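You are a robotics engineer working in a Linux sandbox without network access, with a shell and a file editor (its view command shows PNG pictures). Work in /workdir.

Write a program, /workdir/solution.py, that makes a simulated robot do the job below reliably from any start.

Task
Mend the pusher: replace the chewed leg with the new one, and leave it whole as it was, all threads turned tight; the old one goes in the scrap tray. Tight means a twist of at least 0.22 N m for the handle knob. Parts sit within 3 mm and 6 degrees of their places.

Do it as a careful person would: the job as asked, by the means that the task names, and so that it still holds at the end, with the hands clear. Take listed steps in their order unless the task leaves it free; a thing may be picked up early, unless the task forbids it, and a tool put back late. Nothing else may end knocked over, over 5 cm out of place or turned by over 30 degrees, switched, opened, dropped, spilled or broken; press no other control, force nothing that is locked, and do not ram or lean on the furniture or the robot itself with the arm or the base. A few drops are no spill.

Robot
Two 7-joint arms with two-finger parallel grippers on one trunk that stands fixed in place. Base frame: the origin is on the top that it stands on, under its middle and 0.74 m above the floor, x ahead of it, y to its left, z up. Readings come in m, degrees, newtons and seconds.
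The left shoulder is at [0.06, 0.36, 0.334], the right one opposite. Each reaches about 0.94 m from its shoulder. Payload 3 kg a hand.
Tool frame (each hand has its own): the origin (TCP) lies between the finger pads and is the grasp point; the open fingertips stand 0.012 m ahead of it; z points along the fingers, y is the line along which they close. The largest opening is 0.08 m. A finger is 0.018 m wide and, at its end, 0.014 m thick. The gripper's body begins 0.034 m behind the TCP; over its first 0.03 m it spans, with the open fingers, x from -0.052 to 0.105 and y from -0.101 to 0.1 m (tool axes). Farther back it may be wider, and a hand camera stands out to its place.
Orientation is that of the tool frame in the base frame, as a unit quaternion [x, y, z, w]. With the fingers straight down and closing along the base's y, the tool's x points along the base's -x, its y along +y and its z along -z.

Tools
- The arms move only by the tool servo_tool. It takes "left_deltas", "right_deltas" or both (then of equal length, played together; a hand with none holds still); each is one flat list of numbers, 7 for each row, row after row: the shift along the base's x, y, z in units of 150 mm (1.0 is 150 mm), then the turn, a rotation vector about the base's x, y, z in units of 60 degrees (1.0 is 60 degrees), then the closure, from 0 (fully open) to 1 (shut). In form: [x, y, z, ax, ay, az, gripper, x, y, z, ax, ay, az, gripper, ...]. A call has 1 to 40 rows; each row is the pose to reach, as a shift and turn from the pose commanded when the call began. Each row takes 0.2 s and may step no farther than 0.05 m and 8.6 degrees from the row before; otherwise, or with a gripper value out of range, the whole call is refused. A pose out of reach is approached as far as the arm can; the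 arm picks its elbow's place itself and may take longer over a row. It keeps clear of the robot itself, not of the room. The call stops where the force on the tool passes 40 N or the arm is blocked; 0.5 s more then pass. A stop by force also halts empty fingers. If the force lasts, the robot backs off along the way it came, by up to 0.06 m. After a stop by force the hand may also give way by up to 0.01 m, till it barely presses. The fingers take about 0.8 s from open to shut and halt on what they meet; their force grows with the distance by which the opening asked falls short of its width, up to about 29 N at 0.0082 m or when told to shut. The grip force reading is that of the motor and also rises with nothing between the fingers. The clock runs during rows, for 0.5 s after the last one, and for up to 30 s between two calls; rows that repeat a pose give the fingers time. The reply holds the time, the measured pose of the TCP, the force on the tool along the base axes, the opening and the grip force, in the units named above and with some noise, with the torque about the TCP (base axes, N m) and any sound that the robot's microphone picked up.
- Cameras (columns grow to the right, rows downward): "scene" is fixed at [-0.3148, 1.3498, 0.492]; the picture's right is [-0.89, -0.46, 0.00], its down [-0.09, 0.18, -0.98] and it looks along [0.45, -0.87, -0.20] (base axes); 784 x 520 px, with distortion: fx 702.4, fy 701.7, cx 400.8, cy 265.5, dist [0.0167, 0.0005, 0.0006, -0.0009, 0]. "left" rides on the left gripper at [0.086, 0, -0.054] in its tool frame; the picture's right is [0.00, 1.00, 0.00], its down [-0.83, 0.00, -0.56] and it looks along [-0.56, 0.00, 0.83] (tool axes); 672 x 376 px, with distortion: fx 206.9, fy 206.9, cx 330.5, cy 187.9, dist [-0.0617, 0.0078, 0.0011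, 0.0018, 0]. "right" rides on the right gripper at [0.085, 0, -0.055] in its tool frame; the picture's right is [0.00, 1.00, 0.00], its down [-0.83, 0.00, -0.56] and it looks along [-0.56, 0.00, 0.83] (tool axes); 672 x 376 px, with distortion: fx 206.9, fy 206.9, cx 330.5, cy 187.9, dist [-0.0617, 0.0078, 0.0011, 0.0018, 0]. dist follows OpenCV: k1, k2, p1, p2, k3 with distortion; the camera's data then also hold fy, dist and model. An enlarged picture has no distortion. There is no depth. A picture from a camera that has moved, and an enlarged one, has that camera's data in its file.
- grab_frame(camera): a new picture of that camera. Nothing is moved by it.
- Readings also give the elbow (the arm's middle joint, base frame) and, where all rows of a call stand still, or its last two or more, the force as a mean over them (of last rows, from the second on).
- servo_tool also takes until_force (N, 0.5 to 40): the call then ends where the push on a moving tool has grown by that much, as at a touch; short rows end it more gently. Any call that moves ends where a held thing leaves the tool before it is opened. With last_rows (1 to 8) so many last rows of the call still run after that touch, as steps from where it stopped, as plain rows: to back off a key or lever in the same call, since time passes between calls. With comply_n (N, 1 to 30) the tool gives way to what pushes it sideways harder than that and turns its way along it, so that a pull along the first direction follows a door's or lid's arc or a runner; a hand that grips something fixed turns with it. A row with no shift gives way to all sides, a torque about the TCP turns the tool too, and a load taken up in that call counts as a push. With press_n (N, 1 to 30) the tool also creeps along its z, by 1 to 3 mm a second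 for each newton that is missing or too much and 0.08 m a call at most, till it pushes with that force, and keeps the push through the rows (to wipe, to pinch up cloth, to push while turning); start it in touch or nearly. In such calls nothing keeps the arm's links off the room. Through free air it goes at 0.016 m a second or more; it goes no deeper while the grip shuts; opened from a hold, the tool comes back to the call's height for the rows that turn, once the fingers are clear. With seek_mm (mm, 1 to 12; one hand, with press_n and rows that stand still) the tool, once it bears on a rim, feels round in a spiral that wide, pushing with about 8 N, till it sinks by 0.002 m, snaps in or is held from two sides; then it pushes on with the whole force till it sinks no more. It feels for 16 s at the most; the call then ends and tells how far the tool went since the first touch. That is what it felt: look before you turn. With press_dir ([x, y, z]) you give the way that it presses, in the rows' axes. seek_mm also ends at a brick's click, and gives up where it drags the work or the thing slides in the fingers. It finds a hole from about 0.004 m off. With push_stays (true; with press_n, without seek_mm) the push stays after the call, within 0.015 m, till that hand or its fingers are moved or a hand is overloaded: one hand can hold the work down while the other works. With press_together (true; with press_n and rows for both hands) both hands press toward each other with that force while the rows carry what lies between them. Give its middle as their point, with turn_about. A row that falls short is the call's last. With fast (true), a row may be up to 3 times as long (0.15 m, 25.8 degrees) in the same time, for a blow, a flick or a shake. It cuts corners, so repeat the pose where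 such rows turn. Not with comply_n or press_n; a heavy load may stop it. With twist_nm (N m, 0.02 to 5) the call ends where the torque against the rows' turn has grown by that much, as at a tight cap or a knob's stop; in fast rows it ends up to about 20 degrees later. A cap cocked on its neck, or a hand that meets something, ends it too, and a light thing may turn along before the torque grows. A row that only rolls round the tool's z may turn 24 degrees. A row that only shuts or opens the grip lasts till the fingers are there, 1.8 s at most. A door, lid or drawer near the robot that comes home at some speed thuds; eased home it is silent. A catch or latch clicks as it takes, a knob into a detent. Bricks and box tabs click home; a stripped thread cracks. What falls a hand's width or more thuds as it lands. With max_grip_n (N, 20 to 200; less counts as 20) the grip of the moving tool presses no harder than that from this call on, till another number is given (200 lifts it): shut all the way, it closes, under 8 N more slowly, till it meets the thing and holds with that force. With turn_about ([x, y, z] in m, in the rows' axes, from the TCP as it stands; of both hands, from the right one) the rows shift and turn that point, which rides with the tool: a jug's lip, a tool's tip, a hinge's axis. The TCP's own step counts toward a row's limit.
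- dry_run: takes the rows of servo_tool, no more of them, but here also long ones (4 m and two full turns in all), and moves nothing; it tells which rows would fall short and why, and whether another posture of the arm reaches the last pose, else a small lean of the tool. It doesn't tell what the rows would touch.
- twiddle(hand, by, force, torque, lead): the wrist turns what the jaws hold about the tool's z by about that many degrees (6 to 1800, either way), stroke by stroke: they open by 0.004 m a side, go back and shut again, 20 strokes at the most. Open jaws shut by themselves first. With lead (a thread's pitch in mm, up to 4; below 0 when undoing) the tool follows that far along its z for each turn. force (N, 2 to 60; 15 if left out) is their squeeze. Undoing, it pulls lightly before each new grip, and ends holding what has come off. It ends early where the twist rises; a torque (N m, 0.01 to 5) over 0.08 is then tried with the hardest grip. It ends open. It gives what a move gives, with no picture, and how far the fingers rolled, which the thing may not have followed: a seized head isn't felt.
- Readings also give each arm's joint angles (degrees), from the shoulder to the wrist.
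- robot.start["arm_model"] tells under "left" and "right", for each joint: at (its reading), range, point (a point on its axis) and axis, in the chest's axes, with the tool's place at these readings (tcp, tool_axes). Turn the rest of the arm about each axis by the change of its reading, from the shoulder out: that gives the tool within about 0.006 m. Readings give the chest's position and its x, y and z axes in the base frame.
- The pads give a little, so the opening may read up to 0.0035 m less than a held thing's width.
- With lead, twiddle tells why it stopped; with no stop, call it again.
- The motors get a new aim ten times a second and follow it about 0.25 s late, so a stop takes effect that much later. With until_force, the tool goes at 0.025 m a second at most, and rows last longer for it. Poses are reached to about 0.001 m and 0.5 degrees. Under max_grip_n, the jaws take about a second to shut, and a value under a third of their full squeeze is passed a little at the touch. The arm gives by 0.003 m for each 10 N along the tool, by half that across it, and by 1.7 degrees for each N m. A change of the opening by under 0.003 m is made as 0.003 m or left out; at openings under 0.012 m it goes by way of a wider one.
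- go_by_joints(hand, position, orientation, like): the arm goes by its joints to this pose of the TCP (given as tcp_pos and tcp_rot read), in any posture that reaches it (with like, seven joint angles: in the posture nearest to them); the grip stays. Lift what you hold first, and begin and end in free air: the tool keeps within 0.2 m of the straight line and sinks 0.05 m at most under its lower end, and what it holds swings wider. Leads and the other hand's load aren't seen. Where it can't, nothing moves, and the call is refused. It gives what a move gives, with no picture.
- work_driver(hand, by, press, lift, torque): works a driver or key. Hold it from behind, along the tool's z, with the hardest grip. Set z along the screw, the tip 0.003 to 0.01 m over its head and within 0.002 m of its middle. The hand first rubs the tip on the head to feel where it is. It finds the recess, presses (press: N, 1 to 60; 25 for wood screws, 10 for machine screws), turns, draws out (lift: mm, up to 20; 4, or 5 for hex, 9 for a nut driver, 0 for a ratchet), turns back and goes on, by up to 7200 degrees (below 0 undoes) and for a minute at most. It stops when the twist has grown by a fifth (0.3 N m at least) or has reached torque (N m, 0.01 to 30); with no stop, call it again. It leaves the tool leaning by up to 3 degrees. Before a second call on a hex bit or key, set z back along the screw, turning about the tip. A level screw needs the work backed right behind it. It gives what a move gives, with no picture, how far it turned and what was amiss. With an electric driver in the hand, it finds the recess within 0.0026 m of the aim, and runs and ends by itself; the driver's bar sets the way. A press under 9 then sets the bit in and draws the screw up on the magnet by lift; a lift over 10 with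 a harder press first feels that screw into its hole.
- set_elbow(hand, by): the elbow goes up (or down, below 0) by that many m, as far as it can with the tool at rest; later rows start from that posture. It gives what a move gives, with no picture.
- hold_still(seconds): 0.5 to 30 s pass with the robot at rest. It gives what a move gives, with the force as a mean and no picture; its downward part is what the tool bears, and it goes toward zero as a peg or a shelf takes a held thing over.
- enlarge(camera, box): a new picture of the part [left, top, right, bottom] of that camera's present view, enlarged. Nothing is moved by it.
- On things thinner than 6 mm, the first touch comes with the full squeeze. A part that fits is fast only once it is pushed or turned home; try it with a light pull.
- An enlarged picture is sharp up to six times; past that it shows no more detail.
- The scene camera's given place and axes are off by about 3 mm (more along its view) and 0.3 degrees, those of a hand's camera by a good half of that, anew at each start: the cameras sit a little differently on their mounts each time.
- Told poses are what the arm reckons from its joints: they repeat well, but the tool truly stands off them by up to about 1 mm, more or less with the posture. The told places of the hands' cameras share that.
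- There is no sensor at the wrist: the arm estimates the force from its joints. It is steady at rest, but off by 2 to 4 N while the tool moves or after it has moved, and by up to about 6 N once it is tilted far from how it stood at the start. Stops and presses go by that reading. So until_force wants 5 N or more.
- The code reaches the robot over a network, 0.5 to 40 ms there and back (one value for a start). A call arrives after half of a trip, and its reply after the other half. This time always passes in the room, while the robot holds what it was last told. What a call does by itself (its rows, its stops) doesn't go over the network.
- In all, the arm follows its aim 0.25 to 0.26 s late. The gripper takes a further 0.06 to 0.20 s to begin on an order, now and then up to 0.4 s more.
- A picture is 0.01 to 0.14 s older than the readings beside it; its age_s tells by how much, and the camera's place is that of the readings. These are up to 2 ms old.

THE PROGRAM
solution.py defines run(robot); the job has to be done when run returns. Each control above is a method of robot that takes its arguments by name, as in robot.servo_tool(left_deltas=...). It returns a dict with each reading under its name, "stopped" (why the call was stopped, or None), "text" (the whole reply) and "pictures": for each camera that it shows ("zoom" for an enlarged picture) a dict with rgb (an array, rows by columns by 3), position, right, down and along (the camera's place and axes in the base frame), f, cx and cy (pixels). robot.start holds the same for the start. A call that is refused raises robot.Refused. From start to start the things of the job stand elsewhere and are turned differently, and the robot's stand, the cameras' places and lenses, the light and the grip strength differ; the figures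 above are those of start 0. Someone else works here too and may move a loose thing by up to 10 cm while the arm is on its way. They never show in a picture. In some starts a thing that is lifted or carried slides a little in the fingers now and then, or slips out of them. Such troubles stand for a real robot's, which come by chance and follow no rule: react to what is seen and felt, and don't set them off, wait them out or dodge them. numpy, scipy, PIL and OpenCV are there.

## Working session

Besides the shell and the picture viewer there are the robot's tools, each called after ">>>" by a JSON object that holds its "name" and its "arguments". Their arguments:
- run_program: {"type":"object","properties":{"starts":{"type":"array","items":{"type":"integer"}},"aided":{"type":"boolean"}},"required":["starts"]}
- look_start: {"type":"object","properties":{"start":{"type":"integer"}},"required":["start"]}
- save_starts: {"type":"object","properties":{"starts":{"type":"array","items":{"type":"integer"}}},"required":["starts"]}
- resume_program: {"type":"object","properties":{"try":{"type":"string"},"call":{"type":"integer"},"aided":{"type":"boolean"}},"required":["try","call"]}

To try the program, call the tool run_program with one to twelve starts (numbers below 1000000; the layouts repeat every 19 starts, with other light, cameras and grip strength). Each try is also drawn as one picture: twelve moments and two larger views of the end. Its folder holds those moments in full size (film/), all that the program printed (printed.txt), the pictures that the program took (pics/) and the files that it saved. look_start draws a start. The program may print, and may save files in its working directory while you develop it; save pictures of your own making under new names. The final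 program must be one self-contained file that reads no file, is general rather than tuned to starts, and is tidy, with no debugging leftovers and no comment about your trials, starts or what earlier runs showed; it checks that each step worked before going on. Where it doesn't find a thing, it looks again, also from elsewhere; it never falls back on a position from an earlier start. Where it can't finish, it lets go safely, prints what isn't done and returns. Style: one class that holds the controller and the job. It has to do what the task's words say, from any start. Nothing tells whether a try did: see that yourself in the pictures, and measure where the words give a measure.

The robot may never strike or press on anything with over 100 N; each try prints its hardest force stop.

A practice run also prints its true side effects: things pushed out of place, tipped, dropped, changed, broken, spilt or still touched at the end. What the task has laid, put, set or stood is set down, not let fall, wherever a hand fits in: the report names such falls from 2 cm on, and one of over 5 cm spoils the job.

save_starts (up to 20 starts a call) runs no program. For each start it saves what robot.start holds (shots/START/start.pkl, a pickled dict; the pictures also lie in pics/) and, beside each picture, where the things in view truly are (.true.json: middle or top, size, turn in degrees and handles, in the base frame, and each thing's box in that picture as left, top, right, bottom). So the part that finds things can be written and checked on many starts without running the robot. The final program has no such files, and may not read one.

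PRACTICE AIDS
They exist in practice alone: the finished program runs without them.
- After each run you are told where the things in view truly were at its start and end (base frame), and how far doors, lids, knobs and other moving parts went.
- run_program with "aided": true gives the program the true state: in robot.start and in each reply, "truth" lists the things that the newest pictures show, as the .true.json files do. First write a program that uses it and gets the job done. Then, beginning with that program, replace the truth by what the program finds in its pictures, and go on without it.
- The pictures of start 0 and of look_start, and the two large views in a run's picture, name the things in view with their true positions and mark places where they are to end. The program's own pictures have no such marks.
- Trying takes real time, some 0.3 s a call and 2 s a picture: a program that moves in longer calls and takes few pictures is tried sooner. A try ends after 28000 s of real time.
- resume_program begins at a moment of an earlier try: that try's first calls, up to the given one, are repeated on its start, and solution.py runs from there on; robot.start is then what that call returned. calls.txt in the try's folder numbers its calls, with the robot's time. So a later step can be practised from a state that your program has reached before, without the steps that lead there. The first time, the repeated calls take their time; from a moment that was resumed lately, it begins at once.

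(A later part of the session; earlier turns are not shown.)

```bash
cd /workdir; sed -n 1,440p src/c_job.py
```

```text
KNOBS = ("first knob", "second knob")
BARS = ("riser", "handle")
LEGS = ("old leg", "new leg")
# How each thing is taken: the TCP's height over its foot and offsets along it, its width between
# the pads, the jaws' opening, and the height over its seat from which it is put in.
GRIPS = {
    "sole": SimpleNamespace(z=0.12, offsets=(0.0,), width=0.022, opening=0.05, entry=0.0),
    "handle": SimpleNamespace(z=0.066, offsets=(0.027,), width=0.022, opening=0.05, entry=0.03),
    "riser": SimpleNamespace(z=0.029, offsets=(0.034,), width=0.03, opening=0.05, entry=0.056),
    **dict.fromkeys(LEGS, SimpleNamespace(
        z=0.0435, offsets=(0.022, 0.045, 0.065, 0.085), width=0.013, opening=0.031, entry=0.035)),
    **dict.fromkeys(KNOBS, SimpleNamespace(
        z=0.026, offsets=(0.0,), width=0.033, opening=0.046, entry=0.02))}
# The turns about its length, in degrees, in which a bar can rest on the bare table.
RESTS = {"handle": (0, 94, 180), "riser": (0, 90), **dict.fromkeys(LEGS, (0, 90, -90, 180))}
WORKPLACE = ((-0.06, -0.55), (0.7, 0.5))  # corners of the part of the table that is searched

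# Leeway of a fit along and about a thing's own axes, in m and radians.
STANDING = (0.02, 0.02, 0.0007, 0.002, 0.002, 0.3)
IN_HAND = (0.004, 0.0007, 0.002, 0.005, 0.03, 0.005)
KNOB_IN_HAND = (0.003, 0.003, 0.001, 0.005, 0.005, 0.5)
SEATED = (0.002, 0.002, 0.004, 0.002, 0.02, 0.02)
KNOB_SEATED = (0.0005, 0.0005, 0.005, 0.002, 0.002, 0.5)
FALLEN = (0.01, 0.01, 0.01, 0.3, 0.3, 0.4)
MOUNT = (0.0015, 0.0015, 0.0015, 0.003, 0.003, 0.003)
SURE, LIKELY = 0.5, 0.33  # shares of a thing's edges that a picture has to bear out

PITCH = 0.00125
THREAD = 2150  # degrees from a knob's seat to the end of its thread
SWING = 54  # degrees that the hand can turn each way before its body meets the handle
TURNING_HEIGHT = 0.0225  # of the TCP over a knob's foot: the pads cover its whole head
LEANS = (-30, 45)  # degrees that the hand can lean with its fingertips on the table
TIGHT = 0.45  # N m, with the margin that the coarse torque reading calls for

# The underside of a hand's body in its tool frame, and of the whole hand.
BODY = np.array([(x, y, -0.034) for x in (-0.025, 0, 0.025) for y in np.linspace(-0.1, 0.1, 11)]
                + [(x, y, -0.045) for x in (-0.052, 0.05, 0.075, 0.105) for y in (-0.018, 0.018)])
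UNDERSIDE = np.vstack([BODY, [(0, y, 0.012) for y in np.linspace(-0.036, 0.036, 7)]])


def hand_points(opening):
    """The underside of a hand whose fingers stand this far apart."""
    return np.vstack([BODY, [(x, side * (opening / 2 + y), z) for x in (-0.009, 0.009) for side in (-1, 1)
                             for y, z in ((0, 0.012), (0.014, 0.012), (0.017, -0.01), (0.028, -0.03))]])


def grip_on(name, yaw, along):
    """The tool's pose in the frame of a thing that it takes."""
    return frame(yaw=yaw) @ frame(x=along, z=GRIPS[name].z) @ DOWN


def grip_across(name, roll, along, depth=0.012):
    """A frame for taking a bar from so many degrees round from its top, and its width there."""
    spots = spots_on(SHAPES[name])
    _, ys, zs = carry(rolled(roll), spots[abs(spots[:, 0] - along) < 0.011]).T
    z = max(zs.max() - depth, (zs.min() + zs.max()) / 2 + 0.004)
    ys = ys[zs > z - 0.013]
    return rolled(-roll) @ frame(along, (ys.min() + ys.max()) / 2, z), np.ptp(ys)


def toppled(roll):
    """Whether a bar that is rolled by this much lies flat on its side or on its top."""
    return abs(roll) > 45 and abs((roll + 45) % 90 - 45) < 20


def lookalikes(name, pose):
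    """All poses in which a part looks as it does in this one."""
    turns = [frame(), frame(yaw=180)] if name in BARS else [frame()]
    if name == "riser":
        turns += [turn @ frame(z=0.026) @ rolled(180) for turn in turns]
    return [pose @ turn for turn in turns]


def upright(pose):
    return frame(*pose[:2, 3], 0, heading(pose))


def levelled(tool):
    return frame(*tool[:3, 3], heading(tool)) @ DOWN


def leaning(degrees):
    """A tool with its fingers down that leans about its closing line, camera up."""
    return DOWN @ nudge([0, 0, 0, 0, np.radians(degrees), 0])


def roll_of(up):
    """By how many degrees a direction in a bar's frame lies round its length from its top."""
    return np.degrees(np.arctan2(up[1], up[2]))


def raised(pose, height):
    return frame(z=height) @ pose


def helix(pose, degrees, step, pitch):
    """Poses that turn a downward tool counterclockwise from above, rising by pitch each turn."""
    turns = np.linspace(0, degrees, int(np.ceil(abs(degrees) / step)) + 1)[1:]
    return [pose @ frame(z=-pitch * turn / 360, yaw=-turn) for turn in turns]


def heights_under(heights, poses, points):
    """By how much a height map stands above the points, at each of the poses."""
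    world = points @ np.swapaxes(poses[:, :3, :3], 1, 2) + poses[:, None, :3, 3]
    i = np.clip(np.round((world[..., 0] - MAP_X[0]) / CELL), 0, len(MAP_X) - 1).astype(int)
    j = np.clip(np.round((world[..., 1] - MAP_Y[0]) / CELL), 0, len(MAP_Y) - 1).astype(int)
    return heights[i, j] - world[..., 2]


def widened(heights, margin):
    size = 2 * round(margin / CELL) + 1
    return cv2.dilate(heights, cv2.getStructuringElement(cv2.MORPH_ELLIPSE, (size, size)))


def crowding(heights, poses, points):
    """A cost for each pose: 10 or more where the points would touch, less where they come near."""
    cost = np.zeros(len(poses))
    for margin, weight in ((0.005, 10), (0.015, 1.5), (0.03, 0.3)):
        hits = heights_under(widened(heights, margin), poses, points) > 0.003
        cost += weight * (hits.any(axis=1) + 3 * hits.mean(axis=1))
    return cost


def cheapest_path(first, last, cost):
    """Close-set (x, y, angle) from first to last, bowed so that cost(paths) comes out least."""
    def paths(bows, count):
        share = np.linspace(0, 1, count)[:, None]
        return first + share * (last - first) + np.sin(np.pi * share * (1, 2, 3)) @ bows

    noise = np.random.default_rng(0).standard_normal((7, 150, 3, 3))
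    elite, spread = np.zeros((1, 3, 3)), np.outer((1, 0.5, 0.3), (0.13, 0.13, 40))
    for draw in noise * np.linspace(0.2, 1.4, 150)[:, None, None]:
        trials = np.concatenate([elite, elite.mean(axis=0) + spread * draw])
        elite = trials[np.argsort(cost(paths(trials, 40)))[:12]]
        spread = 0.3 * spread + elite.std(axis=0)
    return paths(elite[0], 120)


class PusherMender:
    """Takes the pusher apart, swaps its leg and puts it together again, one hand at a time."""

    def __init__(self, robot):
        self.robot = robot
        self.state = robot.start
        self.base = {h: np.array(robot.start["arm_model"][h]["point"][0][:2]) for h in HANDS}
        self.aim = {hand: self.tool(hand) for hand in HANDS}
        self.opening = dict.fromkeys(HANDS, 0.08)
        self.mount = dict.fromkeys(HANDS, np.eye(4))
        self.parked = set()
        self.hand = "left"
        # Each known thing rests on a holder (None for the table, a hand, or the sole) at a pose.
        self.holder, self.local = {}, {}
        self.taken = np.eye(4)  # the load's pose in the tool frame when the fingers closed
        self.width = 0.0  # and their gap
        self.unwound = dict.fromkeys(KNOBS, 0.0)  # degrees from the seat
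        self.axis = np.zeros(2)  # where the hand turns a knob
        self.home = []  # the pusher's own place, once it has been moved from there
        self.lost = set()  # things that may not be where, or stand as, they are thought to
        self.setbacks = []  # the hands that met them, in the present step
        self.bare = np.zeros(GRID.shape[:2], bool)
        self.clutter = np.zeros(GRID.shape[:2], np.float32)

    # ---- What is where

    def tool(self, hand):
        pose = frame(*self.state[hand + "_tcp_pos"])
        pose[:3, :3] = Rotation.from_quat(self.state[hand + "_tcp_rot"]).as_matrix()
        return pose

    def reading(self, name):
        return self.state[f"{self.hand}_{name}"]

    def pose(self, name):
        if name is None:
            return np.eye(4)
        if name in HANDS:
            return self.tool(name)
        return self.pose(self.holder[name]) @ self.local[name]

    def put(self, name, holder, pose):
        self.holder[name], self.local[name] = holder, np.linalg.inv(self.pose(holder)) @ pose

    def held(self):
        return next((name for name in self.holder if self.holder[name] == self.hand), None)

    def root(self, name):
        return "sole" if self.holder[name] == "sole" else name

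    def group(self, name):
        return [name] + [part for part in self.holder if self.holder[part] == name]

    def model(self, name):
        """A thing and what rides on it, as (shape, pose) in its own frame."""
        return [(SHAPES[part], np.eye(4) if part == name else self.local[part])
                for part in self.group(name)]

    def scene(self, without=()):
        return [(SHAPES[name], self.pose(name)) for name in self.holder if name not in without]

    def footprint(self, name, rest=np.eye(4)):
        """Points all over the underside of a thing that has this pose."""
        boxes = [carry(rest @ pose, piece.corners) for shape, pose in self.model(name) for piece in shape]
        bottom, points = min(corners[:, 2].min() for corners in boxes), []
        for corners in boxes:
            xs, ys = (np.linspace(a, b, int((b - a) / 0.016) + 2)
                      for a, b in zip(corners.min(axis=0)[:2], corners.max(axis=0)))
            points += [(x, y, bottom) for x in xs for y in ys]
        points = np.array(points)
        outermost = points[np.argsort(-np.linalg.norm((points - points.mean(axis=0)) * (0.1, 1, 0), axis=1))]
        return outermost[np.unique(np.round(outermost / 0.012), axis=0, return_index=True)[1]]

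    def heights(self, without=(), robot=True):
        """A height map of all that stands on the table."""
        heights = self.clutter.copy()
        for shape, pose in self.scene([*without, *(self.group(self.held()) if self.held() else ())]):
            for piece in shape:
                corners = carry(pose, piece.corners)
                cells = np.round((corners[:, 1::-1] - (MAP_Y[0], MAP_X[0])) / CELL).astype(np.int32)
                heights = np.maximum(heights, cv2.fillConvexPoly(
                    np.zeros_like(heights), cv2.convexHull(cells), corners[:, 2].max()))
        return np.where(robot & self.robot_cells(0), np.float32(0.6), heights)

    def robot_cells(self, margin):
        """The map's cells under the arms' feet and the post between them."""
        discs = [(self.base[hand], 0.095) for hand in HANDS] + [((0, 0), 0.055)]
        return np.any([np.linalg.norm(GRID[..., :2] - centre, axis=-1) < radius + margin
                       for centre, radius in discs], axis=0)

    # ---- Moving

    def bearing(self, hand, xy):
        return azimuth(self.base[hand] - xy)

    def wrist(self, hand, poses):
        """The last joint's angle at tool poses with the fingers down."""
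        return wrap(SIDE[hand] * (heading(poses) - self.bearing(hand, poses[..., :2, 3])), -225)

    def with_wrist(self, hand, x, y, z, wrist):
        bearing = self.bearing(hand, np.stack([x, y], axis=-1))
        return frame(x, y, z, bearing + SIDE[hand] * wrist) @ DOWN

    def strain(self, hand, poses):
        """A cost for each tool pose: 10 or more where the arm is at or past its limits."""
        wrists = poses[:, :2, 3] - 0.2 * poses[:, :2, 2]
        reach, other, post = (np.linalg.norm(wrists - centre, axis=1)
                              for centre in (self.base[hand], self.base[OTHER[hand]], 0))
        outward = ((wrists - self.base[hand]) * poses[:, :2, 2]).sum(axis=1) / reach
        return (np.interp(reach, (0, 0.265, 0.28, 0.3, 0.34, 0.38, 0.42, 0.68, 0.75, 0.79, 1.2),
                          (99, 30, 9, 4, 2.5, 0.8, 0, 0.3, 2, 30, 99))
                + np.interp(other, (0, 0.17, 0.21, 0.25, 0.3), (99, 30, 4, 1, 0))
                + np.interp(post, (0, 0.1, 0.125, 0.17, 0.22), (99, 30, 3, 0.7, 0))
                + np.interp(outward, (0.05, 0.25, 0.5), (0, 4, 20))
                + np.interp(poses[:, 0, 3], (-0.3, 0, 0.07), (99, 10, 0))
                + np.interp(self.wrist(hand, poses), (-208, -198, -175, 75, 105, 117),
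                            (30, 1.5, 0, 0, 1.5, 30)))

    def rows_along(self, path, start, goal, step):
        """Poses along a path, a servo row apart, whose lean goes over from start's to goal's."""
        moves = np.diff(path, axis=0)
        cost = np.maximum(np.linalg.norm(moves[:, :3], axis=1) / step, abs(moves[:, 3]) / 7.8)
        leans = [offset(levelled(end), end) for end in (start, goal)]
        cost = np.r_[0, np.cumsum(cost + 1e-6)]
        count = int(np.ceil(cost[-1] + np.degrees(np.linalg.norm(leans[1] - leans[0])) / 3))
        return [frame(*(np.interp(share * cost[-1], cost, axis) for axis in path.T)) @ DOWN
                @ nudge(leans[0] + share * (leans[1] - leans[0]))
                for share in np.arange(1, count + 1) / count]

    def straight(self, start, goal, step=0.04):
        turn = wrap(heading(goal) - heading(start))
        path = np.array([[*start[:3, 3], heading(start)], [*goal[:3, 3], heading(start) + turn]])
        return self.rows_along(path, start, goal, step)

    def route(self, start, goal, load=None, grip=None):
        """Poses from start to goal, round or over what is in the way; a load is carried low."""
        hand, points, floor = self.hand, UNDERSIDE, min(0.16, max(start[2, 3], goal[2, 3]))
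        if load:
            points = np.vstack([points, carry(DOWN, self.footprint(load, DOWN @ np.linalg.inv(grip)))])
        points = np.unique(np.vstack([carry(np.linalg.inv(levelled(end)) @ end, points).round(3)
                                      for end in (start, goal)]), axis=0)
        floor = points[:, 2].max() if load else floor
        heights = self.heights(self.group(load) if load else (), robot=False)
        wide, robot = widened(heights, 0.02), np.float32(self.robot_cells(0.01))

        def lay_out(paths):
            poses = self.with_wrist(hand, *paths[..., :2].reshape(-1, 2).T, 0, paths[..., 2].ravel())
            yaw = np.unwrap(heading(poses).reshape(paths.shape[:-1]), period=360)
            steps = np.hypot(np.linalg.norm(np.diff(paths[..., :2], axis=-2), axis=-1),
                             0.002 * np.diff(yaw))
            return poses, yaw, steps

        def cost(paths):
            poses, yaw, steps = lay_out(paths)
            climb = np.maximum(heights_under(wide, poses, points).max(axis=1) - floor, 0)
            bumps = (heights_under(robot, poses, points) > 0.5).sum(axis=1)
            rate = 1 + self.strain(hand, poses) + (40 if load else 5) * climb + 4 * bumps
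            rate = rate.reshape(yaw.shape)
            return ((rate[:, 1:] + rate[:, :-1]) * steps).sum(axis=1) + 99 * (
                abs(paths[..., 2] + 45).max(axis=1) > 170)

        path = cheapest_path(*(np.r_[end[:2, 3], self.wrist(hand, end)] for end in (start, goal)), cost)
        poses, yaw, steps = lay_out(path)
        way = np.r_[0, np.cumsum(steps)]
        need = np.where(np.minimum(way, way[-1] - way) < 0.03,
                        *(heights_under(level, poses, points).max(axis=1) + margin
                          for level, margin in ((widened(heights, 0.005), 0.008), (wide, 0.016))))
        need = np.maximum(need, floor)
        need[[0, -1]] = np.maximum(need[[0, -1]], (start[2, 3], goal[2, 3]))
        z = (need - (1.2 if load else 0.6) * abs(way[:, None] - way)).max(axis=1)
        path = np.vstack([[*start[:3, 3], yaw[0]], np.column_stack([path[:, :2], z, yaw]),
                          [*goal[:3, 3], yaw[-1]]])
        return self.rows_along(path, start, goal, 0.03 if load else 0.045)

    def deltas(self, poses, openings):
        aim, rows, turn = self.aim[self.hand], [], np.zeros(3)
        for pose, opening in zip(poses, openings):
            short = Rotation.from_matrix(pose[:3, :3] @ aim[:3, :3].T).as_rotvec(degrees=True)
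            long = short * (1 - 360 / max(np.linalg.norm(short), 1e-9))
            turn = min((short, long), key=lambda way: np.linalg.norm(way - turn) - 1e-3 * (way is short))
            rows += [*(pose[:3, 3] - aim[:3, 3]) / 0.15, *turn / 60, 1 - opening / 0.08]
        return {self.hand + "_deltas": [float(value) for value in rows]}

    def reachable(self, poses):
        poses = poses[::-int(np.ceil(len(poses) / 40))][::-1]
        try:
            reply = self.robot.dry_run(**self.deltas(poses, [0.05] * len(poses)))
        except self.robot.Refused:
            return False
        return "fall short" not in reply["text"]

    def servo(self, poses, openings=None, **options):
        """Run the working hand through poses. True if a stop asked for in options ended that."""
        hand, load = self.hand, self.held()
        openings = openings or [self.opening[hand]] * len(poses)
        self.parked.discard(hand)
        for first in range(0, len(poses), 40):
            rows = slice(first, first + 40)
            self.state = self.robot.servo_tool(**self.deltas(poses[rows], openings[rows]), **options)
            self.opening[hand] = openings[rows][-1]
            aim, tool = poses[rows][-1], self.tool(hand)
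            error = offset(aim, tool)
            astray = np.linalg.norm(error[:3]) > 0.004 or np.linalg.norm(error[3:]) > 0.05
            known = not (astray or self.state["stopped"] or "press_n" in options)
            self.aim[hand] = aim @ nudge(0.25 * error) if known else tool
            if load and (self.reading("finger_gap") < self.width - 0.0055
                         or "left the tool" in (self.state["stopped"] or "")):
                self.put(load, None, upright(self.pose(load)))
                self.lost.add(load)
                raise RuntimeError(f"the {load} slipped out of the fingers")
            if options and self.state["stopped"]:
                return True
            if not known and not options:
                raise RuntimeError(f"the {hand} hand was stopped: {self.state['stopped']}")
        return False

    def move(self, goal, step=0.04, **options):
        return self.servo(self.straight(self.aim[self.hand], goal, step), **options)

    def travel(self, goal):
        load = self.held()
        poses = self.route(self.aim[self.hand], goal, load, load and np.linalg.inv(self.local[load]))
        if not self.reachable(poses):
            raise RuntimeError(f"the {self.hand} hand has no way to {goal[:3, 3].round(2)}")
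        self.servo(poses)

    def set_jaws(self, opening):
        self.servo([self.aim[self.hand]], [opening])

    def use(self, hand):
        """Make this the working hand, with the other one out of its way."""
        self.hand = OTHER[hand]
        self.park()
        self.hand = hand

    def park(self):
        if self.hand not in self.parked:
            x, y = self.base[self.hand] + (0.22, SIDE[self.hand] * 0.43)
            self.rise(0.2)
            self.travel(self.with_wrist(self.hand, x, y, 0.4, -45))
            self.parked.add(self.hand)

    def rise(self, height):
        aim = self.aim[self.hand]
        if aim[2, 3] < height:
            self.move(raised(aim, height - aim[2, 3]))

    def untwist(self):
        """With the tool at rest in free air, bring a strayed elbow or wrist back into line."""
        hand, aim, joints = self.hand, self.aim[self.hand], self.reading("joint angles")
        if abs(joints[2]) > 25 or abs(joints[4]) > 100:
            like = [-SIDE[hand] * wrap(self.bearing(hand, aim[:2, 3]) + 180),
                    joints[1] * np.cos(np.radians(joints[2])), 0, joints[3], 0,
                    joints[5] * np.cos(np.radians(joints[4])), self.wrist(hand, aim)]
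            with suppress(self.robot.Refused):
                self.state = self.robot.go_by_joints(
                    hand=hand, position=aim[:3, 3].tolist(), like=[float(angle) for angle in like],
                    orientation=Rotation.from_matrix(aim[:3, :3]).as_quat().tolist())
                self.aim[hand] = self.tool(hand)

    # ---- Looking

    def look(self):
        picture = self.robot.grab_frame(camera=self.hand)["pictures"][self.hand]
        return make_view(picture, self.tool(self.hand), self.reading("finger_gap"),
                         self.mount[self.hand])

    def best_fit(self, views, name, guesses, slack, reaches):
        """Fit a thing from each guess; gives the best pose and how well it is borne out."""
        scene, others = self.model(name), self.scene(self.group(name))
        return max((fit(views, scene, others, guess, slack, reaches)[:2] for guess in guesses),
                   key=lambda result: result[1])

    def variants(self, name, pose):
        """The turns of a pose that only a close fit can tell apart."""
        if name in KNOBS:
            return [pose @ frame(yaw=yaw) for yaw in (0, 24, -24)]
        return [pose, pose @ frame(yaw=180)] if name in LEGS else [pose]

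    def places(self, views, name, rest, radius, count):
        """Where a thing that rests on the table like this may be, this far round where it was."""
        last = self.pose(name)
        others = self.scene(self.group(name))
        low, high = (np.clip(last[:2, 3].clip(*WORKPLACE) + side, *WORKPLACE) for side in (-radius, radius))
        yaws = heading(last) + (np.arange(-36, 36, 18) if name in KNOBS else np.arange(-90, 90, 5))
        return search([masked(view, others, 1) for view in views],
                      [(shape, rest @ seat) for shape, seat in self.model(name)], low, high, yaws, count)

    def seek(self, views, name, radius):
        """Search the views for a thing that stands on the table."""
        guesses = [guess for place in self.places(views, name, frame(), radius, 3)
                   for guess in self.variants(name, place)]
        pose, support = self.best_fit(views, name, guesses, STANDING, (9, 5, 3, 2))
        if support > LIKELY:
            self.put(name, None, pose)
        return support > LIKELY

    def refit(self, name, views):
        """Follow a standing thing that may have shifted a little; False if it is not seen there."""
        last = upright(self.pose(name))
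        pose, support = self.best_fit(views, name, self.variants(name, last), STANDING, (8, 4, 2, 2))
```

```bash
cd /workdir; sed -n 440,860p src/c_job.py
```

```text
        pose, support = self.best_fit(views, name, self.variants(name, last), STANDING, (8, 4, 2, 2))
        seen = support > np.interp(self.shift(name, last, pose), (0.004, 0.012), (LIKELY, SURE))
        if seen:
            self.put(name, None, pose)
        return seen

    def find(self, name, view, leeway=0.015):
        """Bring a standing thing's pose up to date; it is a setback if the thing has moved far."""
        last = upright(self.pose(name))
        if not self.refit(name, [view]) and not self.seek([view], name, 0.12):
            self.lost.add(name)
            raise RuntimeError(f"the {name} is out of sight")
        if self.shift(name, last, self.pose(name)) > leeway:
            raise RuntimeError(f"the {name} is not where it was")

    def shift(self, name, before, after):
        """How far a thing's farthest moved point has gone between two standing poses."""
        step = offset(before, after)
        return np.linalg.norm(step[:2]) + (0 if name in KNOBS else 0.1 * abs(step[5]))

    def locate(self, views, name, radius):
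        """Search the views for a part that may lie anyhow, this far round where it was."""
        last, others, shape = self.pose(name), self.scene([name]), SHAPES[name]
        spots = spots_on(shape)
        middle = spots[:, 2].max() / 2
        ground = widened(self.heights([name], robot=False), 0.005)
        room = np.float32(self.bare & ~self.robot_cells(0))
        ceiling = room * (widened(ground, 0.03) + (0.04 if name in KNOBS else 0.09))
        ceiling *= np.linalg.norm(GRID[..., :2] - last[:2, 3], axis=-1) < radius
        seat = self.pose("sole") @ SEATS[name] @ frame(z=0.008 * (name in KNOBS))

        def merit(pose, support):
            """A fit's support, less for floating, sinking in or lying among other things."""
            if self.seated(name, pose):
                return support + 0.1
            points = carry(pose, spots)
            hover = -heights_under(ground, pose[None], spots).max()
            overlap = sum(within(other, carry(np.linalg.inv(at), points), -0.003).mean()
                          for other, at in others)
            among = (heights_under(room, upright(pose)[None], spots * (1, 0, 0)) == 0).mean()
            return support - 50 * max(hover - 0.002, -0.002 - points[:, 2].min(), 0) - overlap - among

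        fits = [self.best_fit(views, name, self.variants(name, guess)[:3 if name in KNOBS else 1],
                              FALLEN, (7, 4, 3, 2))
                for guess in [seat] + search_fallen(views, shape, others, ceiling)]
        for rest in [grounded(shape, rolled(roll) @ frame(z=-middle)) for roll in RESTS.get(name, ())]:
            for place in self.places(views, name, rest, radius, 2):
                for guess in self.variants(name, place):
                    pose, support, _ = fit(views, [(shape, rest)], others, guess, STANDING, (9, 5, 3, 2))
                    fits.append((pose @ rest, support + 0.1))
        pose, support = max(fits, key=lambda result: merit(*result))
        if merit(pose, support) < 0.45:
            return False
        self.put(name, None, max(lookalikes(name, pose), key=lambda alike: np.vdot(alike, last)))
        return True

    def seated(self, name, pose):
        """Whether a part at this pose sits on its seat; a knob may be anywhere on its thread."""
        seat = self.pose("sole") @ SEATS[name]
        step = min((offset(seat, alike) for alike in lookalikes(name, pose)), key=np.linalg.norm)
        if name in KNOBS:
            askew = tilt(pose) > 12 or not -0.003 < step[2] < 0.012
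        else:
            askew = np.linalg.norm(step[3:]) > 0.06 or abs(step[2]) > 0.003
        return not askew and np.linalg.norm(step[:2]) < 0.004

    def take_stock(self, views):
        """Follow the standing things near these views, in case they have been pushed."""
        middle = np.mean([view.camera[:2, 3] for view in views], axis=0)
        for name in [name for name in SHAPES if self.holder[name] is None and name not in self.lost]:
            if np.linalg.norm(self.pose(name)[:2, 3] - middle) < 0.27 and not self.refit(name, views):
                self.seek(views, name, 0.07)

    def hunt(self, name):
        """Look for a lost thing from near where it was, or failing that over the whole workplace."""
        look_for = self.seek if name in ("sole", "tray") else self.locate
        for _ in range(3):
            spot = upright(self.pose(name))
            self.use(min(HANDS, key=lambda hand: self.reluctance(hand) + self.strain(
                hand, self.with_wrist(hand, *spot[:3, 3], -45)[None])[0]))
            views = self.views_round(spot)
            self.take_stock(views)
            if not look_for(views, name, 0.2):
                if not look_for(self.overview(), name, 1.0):
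                    break
            elif np.linalg.norm((self.pose(name) - spot)[:2, 3]) < 0.1:
                return
        raise RuntimeError(f"the {name} is nowhere to be seen")

    def peek(self, name, goal):
        """Look past the load at the thing that it is to go into, from beside its goal."""
        load = self.held()
        above = raised(goal, 0.1 - goal[2, 3]) @ np.linalg.inv(self.taken)
        poses = np.array([above @ frame(0.035, y) for y in (0.06, -0.06)])
        heights = self.heights()
        cost = (self.effort(self.hand, poses, heights)
                + crowding(heights, poses @ self.taken, self.footprint(load)))
        self.travel(poses[cost.argmin()])
        view = self.look()
        self.see_in_hand(load, view)
        self.find(name, view)

    def views_round(self, pose):
        """Three near views from all sides, taken above the nearest spot that the arm has room at."""
        spots = GRID[::2, ::2, :2].reshape(-1, 2)
        cost = (20 * np.linalg.norm(spots - pose[:2, 3], axis=1) + 99 * (spots[:, 0] > 0.42)
                + self.strain(self.hand, self.with_wrist(self.hand, *spots.T, 0, -45)))
        views = []
        for wrist in (-165, -45, 70):
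            self.travel(self.with_wrist(self.hand, *spots[cost.argmin()], 0.21, wrist))
            views.append(self.look())
        return views

    def overview(self):
        """High views of the whole workplace by the working hand."""
        views = []
        self.rise(0.25)
        for y, yaw in ((0.19, 90), (0.19, 0), (-0.17, 0), (-0.17, -90)):
            self.travel(frame(0.38, SIDE[self.hand] * y, 0.36, SIDE[self.hand] * yaw) @ DOWN)
            views.append(self.look())
        return views

    def survey(self):
        """Find the pusher, the tray and the new leg, and map what else is on the table."""
        self.holder.clear()
        for self.hand in HANDS:
            self.rise(0.38)
        outer, inner = sorted(HANDS, key=lambda hand: -SIDE[hand] * self.aim[hand][1, 3])
        self.hand = inner
        self.move(frame(0.45, SIDE[inner] * 0.15, 0.38, heading(self.aim[inner])) @ DOWN)
        self.use(inner)
        views = self.overview()
        for name in ("sole", "tray", "new leg"):
            self.put(name, None, frame(0.3))
            if name == "sole":
                for part in SEATS.keys() - {"sole", "new leg"}:
                    self.holder[part], self.local[part] = "sole", SEATS[part]
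            if not self.seek(views, name, 1.0):
                self.use(outer if self.hand == inner else inner)
                views = self.overview()
                if not self.seek(views, name, 1.0):
                    raise RuntimeError(f"the {name} is nowhere to be seen")
        self.map_table(views)

    def map_table(self, views):
        """Mark the bare table; take small things on it as low, large ones as rising slopes."""
        views = [masked(view, self.scene(), 3) for view in views]
        match, seen = evidence(views, GRID, TABLE)
        apart = CELL * ndimage.distance_transform_edt(top_view(self.scene(), MAP_X, MAP_Y)[0] == 0)
        wide = (match * seen > 0.5).any(axis=0) | ((apart < 0.09) & ~seen.any(axis=0))
        patches, _ = ndimage.label(ndimage.binary_opening(ndimage.binary_closing(wide), iterations=2))
        wide = patches == np.bincount(patches[patches > 0]).argmax()
        row = np.arange(len(MAP_X))[:, None]
        last_bare = np.maximum.accumulate(np.where(wide, row, -1), axis=0)
        slope = np.minimum(0.012 + 1.5 * CELL * (row - last_bare), 0.28)
        small = ndimage.binary_opening(unlike_table(views, GRID + (0, 0, 0.016)), np.ones((2, 2)))
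        self.bare = ndimage.binary_opening(wide & ~(small & (apart > 0.04)), iterations=2)
        self.clutter = np.float32(np.where(wide, 0.025, slope)
                                  * (~self.bare & (last_bare >= 0) & ~self.robot_cells(0.05)))

    def calibrate(self, hand):
        """Find a hand camera's true seat from three views of the pusher round one spot."""
        self.use(hand)
        views = self.views_round(self.pose("sole"))
        self.find("sole", views[0])
        pose, support, mount = fit(views, self.model("sole"), self.scene(self.group("sole")),
                                   upright(self.pose("sole")), STANDING, (6, 3, 2, 2), MOUNT)
        if support < SURE:
            raise RuntimeError("the views of the pusher do not agree")
        self.mount[self.hand] = self.mount[self.hand] @ mount
        scars = [self.scars(views, pose @ SEATS[leg]) for leg in ("old leg", "good leg")]
        self.put("sole", None, pose)
        if scars[1] > scars[0]:
            self.put("sole", None, pose @ frame(yaw=180))
            for knob in KNOBS:
                self.local[knob] = self.local[knob] @ frame(yaw=180)

    def scars(self, views, leg):
        """The share of a leg's top that the saw has marked black."""
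        points = carry(leg, np.array([(x, 0.002 * y, 0.043) for x in np.arange(-0.085, 0.085, 0.001)
                                      for y in (-1, 1)]))
        match, seen = evidence(views, points[None], ORANGE)
        for shown, view in zip(seen, views):
            eye = view.camera[:3, 3]
            shown &= cast(self.scene(), eye, points - eye)[0] > 0.97
        return (seen & (match < 0.3)).sum() / max(seen.sum(), 1)

    def see_in_hand(self, name, view):
        """Fit the held thing, which may have slid or tipped between the pads."""
        tool, slack = self.tool(self.hand), KNOB_IN_HAND if name in KNOBS else IN_HAND
        guesses = self.variants(name, tool @ self.taken)[:3 if name in KNOBS else 1]
        pose, support = self.best_fit([view], name, guesses, slack, (10, 5, 3, 2))
        if support < SURE:
            guesses = [tool @ nudge([x, 0, z, 0, lean, 0]) @ self.taken for x in (-0.012, 0, 0.012)
                       for z in (0, 0.004) for lean in (-0.12, 0, 0.12)]
            pose, support = self.best_fit([view], name, guesses, slack, (20, 10, 5, 3, 2))
        if support < LIKELY:
            self.lost.add(name)
            raise RuntimeError(f"the {name} does not sit well in the hand")
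        self.put(name, self.hand, pose)

    def see_seated(self, name, view):
        """Fit a part where it sits on the sole; gives its step from its proper seat."""
        seat = self.pose("sole") @ SEATS[name]
        guesses = self.variants(name, self.pose(name)) if name in KNOBS else [seat]
        pose, support = self.best_fit([view], name, guesses,
                                      KNOB_SEATED if name in KNOBS else SEATED, (8, 4, 2, 2))
        if support < LIKELY:
            self.lost.add(name)
            raise RuntimeError(f"the {name} is not on the pusher")
        self.put(name, "sole", pose)
        return offset(seat, pose)

    def check_seated(self, name):
        view = self.look()
        self.find("sole", view, leeway=1.0)
        return self.see_seated(name, view)

    # ---- Choosing

    def free_spots(self, name, rest=np.eye(4)):
        """Places on the bare table for a thing that is to rest like this, with a cost for each."""
        heights = np.maximum(self.heights(self.group(name)), np.float32(0.02) * ~self.bare)
        spots = GRID[::4, ::4][widened(heights, 0.025)[::4, ::4] == 0]
        turns = np.array([0]) if name in KNOBS else np.arange(-180, 180, 15)
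        here = self.pose(name)
        poses = frame(spots[:, :1], spots[:, 1:2], 0, heading(here) + turns).reshape(-1, 4, 4)
        cost = crowding(heights, poses, self.footprint(name, rest))
        cost += np.tile(0.003 * abs(turns), len(spots))
        cost += 3 * np.linalg.norm(poses[:, :2, 3] - here[:2, 3], axis=1)
        cost += heights_under(widened(np.float32(~self.bare), 0.08), poses, np.zeros((1, 3)))[:, 0]
        cost += np.interp(np.linalg.norm(poses[:, :2, 3], axis=1), (0.15, 0.21, 0.26), (8, 1, 0))
        elbow_room = 0.175 if name == "handle" else 0.075
        for other in {"sole", "tray", "new leg"} - {name}:
            distance = np.linalg.norm(poses[:, :2, 3] - self.pose(other)[:2, 3], axis=1)
            cost += 40 * np.maximum(elbow_room - distance, 0)
        return poses, cost

    def choose(self, name, goals, costs, onto=None):
        """The easiest hand, grip and goal for moving a thing, or None if there is no way."""
        offsets = GRIPS[name].offsets[:1 if onto == "sole" else None]
        if self.held():
            grips = [(self.hand, np.linalg.inv(self.local[name]), 0)]
            if onto == "sole" and not self.well_held(name):
                return None
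        else:
            here = self.heights(self.group(self.root(name)))
            grips = [(hand, grip_on(name, yaw, along), 25 * along + self.reluctance(hand))
                     for hand in HANDS for along in offsets
                     for yaw in range(0, 360, 18 if name in KNOBS else 180)]
            grips = [(hand, grip, cost + self.effort(hand, (self.pose(name) @ grip)[None], here)[0])
                     for hand, grip, cost in grips]
            grips = sorted(grips, key=lambda option: option[2])[:12]
        there = self.heights(self.group(name) + (self.group(onto) if onto and name not in KNOBS else []))
        keep = np.argsort(costs)[:2500]
        goals, costs, options = goals[keep], costs[keep], []
        for hand, grip, cost in grips:
            total = cost + costs + self.effort(hand, goals @ grip, there)
            options += [(total[i] + 2 * rank, hand, grip, goals[i])
                        for rank, i in enumerate(np.argsort(total)[:4])]
        for cost, hand, grip, goal in sorted(options, key=lambda option: option[0])[:16]:
            if cost < 25:
                self.use(hand)
                if self.reachable(self.errand(name, grip, goal)):
                    return SimpleNamespace(grip=grip, goal=goal, cost=cost)
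        return None

    def reluctance(self, hand):
        """The cost of changing hands, and of a hand's setbacks in the present step."""
        return 0.7 * (hand != self.hand) + 3 * max(self.setbacks.count(hand) - 1, 0)

    def well_held(self, name):
        """Whether the load hangs level and near its middle, as it must for a close fit."""
        local = self.local[name]
        return abs(local[0, 3]) < GRIPS[name].offsets[0] + 0.012 and -local[2, 2] > np.cos(0.06)

    def effort(self, hand, poses, heights):
        return self.strain(hand, poses) + crowding(heights, poses, UNDERSIDE)

    def errand(self, name, grip, goal):
        """The poses that the working hand would pass in bringing a thing to a goal."""
        start, poses = self.aim[self.hand], []
        if not self.held():
            take = self.pose(name) @ grip
            poses, start = self.route(start, raised(take, 0.07)) + [take] * 3, raised(take, 0.05)
        return poses + self.route(start, raised(goal @ grip, 0.04), name, grip) + [goal @ grip]

    # ---- Taking and putting

    def pick(self, name, grip):
        """Look at a thing from just above, take it and lift it clear."""
        style, root = GRIPS[name], self.root(name)
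        self.opening[self.hand] = 0.08
        self.travel(raised(self.pose(name) @ grip, 0.07))
        self.untwist()
        view, before = self.look(), self.pose(name)
        self.find(root, view)
        if root != name:
            self.see_seated(name, view)
        if name == "old leg" and root != name and self.scars([view], self.pose(name)) < 0.05:
            raise RuntimeError("this leg shows no saw marks")
        pose = self.pose(name)
        pose = frame(*pose[:3, 3], heading(before if name in KNOBS else pose))
        self.opening[self.hand] = style.opening
        self.close_in(name, pose @ grip, 0.025)
        self.check_gap(name)
        self.take(name, np.linalg.inv(grip) @ frame(yaw=heading(self.pose(name)) - heading(pose)))
        self.move(raised(self.aim[self.hand], style.entry if root != name else 0.012), 0.008)
        self.see_in_hand(name, self.look())
        self.lost.discard(name)

    def close_in(self, name, tool, height):
        """Feel the way down round a thing from this height and shut the fingers on it."""
        self.lost.add(name)
        self.move(raised(tool, height))
        if self.move(tool, 0.005, until_force=9) and (self.tool(self.hand) - tool)[2, 3] > 0.004:
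            raise RuntimeError(f"the fingers landed on the {name}")
        self.set_jaws(0)

    def take(self, name, local):
        self.holder[name], self.local[name], self.taken = self.hand, local, local
        self.width = self.reading("finger_gap")

    def check_gap(self, name):
        if abs(self.reading("finger_gap") - GRIPS[name].width) > 0.004:
            raise RuntimeError(f"the fingers missed the {name}")

    def lower(self, goal):
        """Go down until the load bears on something; gives how far short of the goal that is."""
        self.move(raised(goal, 0.006), 0.004, until_force=7) or self.move(
            raised(goal, -0.005), 0.002, until_force=7)
        return self.tool(self.hand)[2, 3] - goal[2, 3]

    def release(self, name, holder, pose):
        self.put(name, holder, pose)
        self.set_jaws(max(GRIPS[name].opening, self.width + 0.013))
        self.move(raised(self.aim[self.hand], 0.07))
        self.opening[self.hand] = 0.08

    def set_down(self, name, goal, onto=None):
        """Stand the held thing on the table, or in the tray."""
        if onto:
            inside = np.linalg.inv(self.pose(onto)) @ goal
            self.peek(onto, goal)
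            goal = upright(self.pose(onto)) @ inside
        tool, doubtful = goal @ np.linalg.inv(self.local[name]), name in self.lost
        self.travel(raised(tool, 0.04 if onto or doubtful else 0.015))
        if abs(self.lower(tool)) > 0.006 and not doubtful:
            self.lost.add(name)
            raise RuntimeError(f"the {name} did not come to stand")
        self.release(name, onto, goal)

    def insert(self, name, goal):
        """Line the held part up with its seat by eye and slide it down into it."""
        style = GRIPS[name]
        seat = np.linalg.inv(self.pose("sole")) @ goal
        for shift in ((0, 0), (0, 0), (0, -1), (1, 0), (-1, 0), (0, 1), (1.5, -1), (-1.5, -1)):
            if name in BARS:
                self.peek("sole", self.pose("sole") @ seat)
            self.travel(raised(self.seat_pose(name, seat, shift), style.entry + 0.004))
            for _ in range(3):
                view = self.look()
                self.see_in_hand(name, view)
                if not self.well_held(name):
                    raise RuntimeError(f"the {name} has shifted in the fingers")
                if name not in BARS:
                    self.find("sole", view)
                goal = self.seat_pose(name, seat, shift)
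                step = offset(self.tool(self.hand), raised(goal, style.entry))
                self.move(raised(goal, style.entry), 0.01)
                if np.linalg.norm(step[:2]) + 0.1 * np.linalg.norm(step[3:]) < 0.003:
                    break
            if abs(self.lower(raised(goal, 0.008 * (name in KNOBS)))) < 0.003:
                return
            self.move(raised(goal, style.entry), 0.01)
        raise RuntimeError(f"the {name} does not go in")

    def seat_pose(self, name, seat, shift):
        """The tool pose that puts the held part on its seat, or so many mm beside it."""
        seat = upright(self.pose("sole")) @ frame(*0.001 * np.array(shift)) @ seat
        if name not in KNOBS:
            return seat @ np.linalg.inv(self.local[name])
        level = frame(yaw=heading(self.aim[self.hand])) @ DOWN
        return frame(*seat[:3, 3] - carry(level, self.local[name][:3, 3])) @ level

    def bring(self, name, aims, onto=None):
        """Take a thing for one of the goals that aims() gives, if need be by way of the table."""
        for _ in range(3):
            if not self.held():
                plan = self.choose(name, *aims(), onto) or self.choose(name, *self.relay_spots(name))
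                if not plan:
                    raise RuntimeError(f"no hand reaches the {name}")
                self.pick(name, plan.grip)
            plan = self.choose(name, *aims(), onto)
            if plan:
                return plan.goal
            self.unload()
        raise RuntimeError(f"there is no way to bring the {name} to its place")

    def relay_spots(self, name, rest=np.eye(4)):
        """Free places that both hands reach."""
        poses, cost = self.free_spots(name, rest)
        for hand in HANDS:
            reach = np.linalg.norm(poses[:, :2, 3] - self.base[hand], axis=1)
            cost += np.interp(reach, (0.28, 0.36, 0.62, 0.75), (3, 0, 0, 3))
        return poses, cost

    def unload(self):
        """Put the load down on a free spot, as near upright as the hand can manage."""
        name = self.held()
        rest = np.eye(4)
        if name in self.lost:
            rest = leaning(np.clip(self.lean_for(name, self.local[name]), *LEANS)) @ self.local[name]
            rest = grounded(SHAPES[name], np.linalg.inv(upright(rest)) @ rest)
        goals, costs = self.turned(name, *self.relay_spots(name, rest))
        goals = goals @ rest
        if name in KNOBS and tilt(rest) > 25:
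            # It will fall on its side, so a hand has to be able to lean toward its top there.
            again = frame(*goals[:, :2, 3].T, 0.019, azimuth(-goals[:, :3, 2])) @ leaning(LEANS[1])
            costs += np.min([self.effort(hand, again, self.heights()) for hand in HANDS], axis=0)
        plan = self.choose(name, goals, costs)
```

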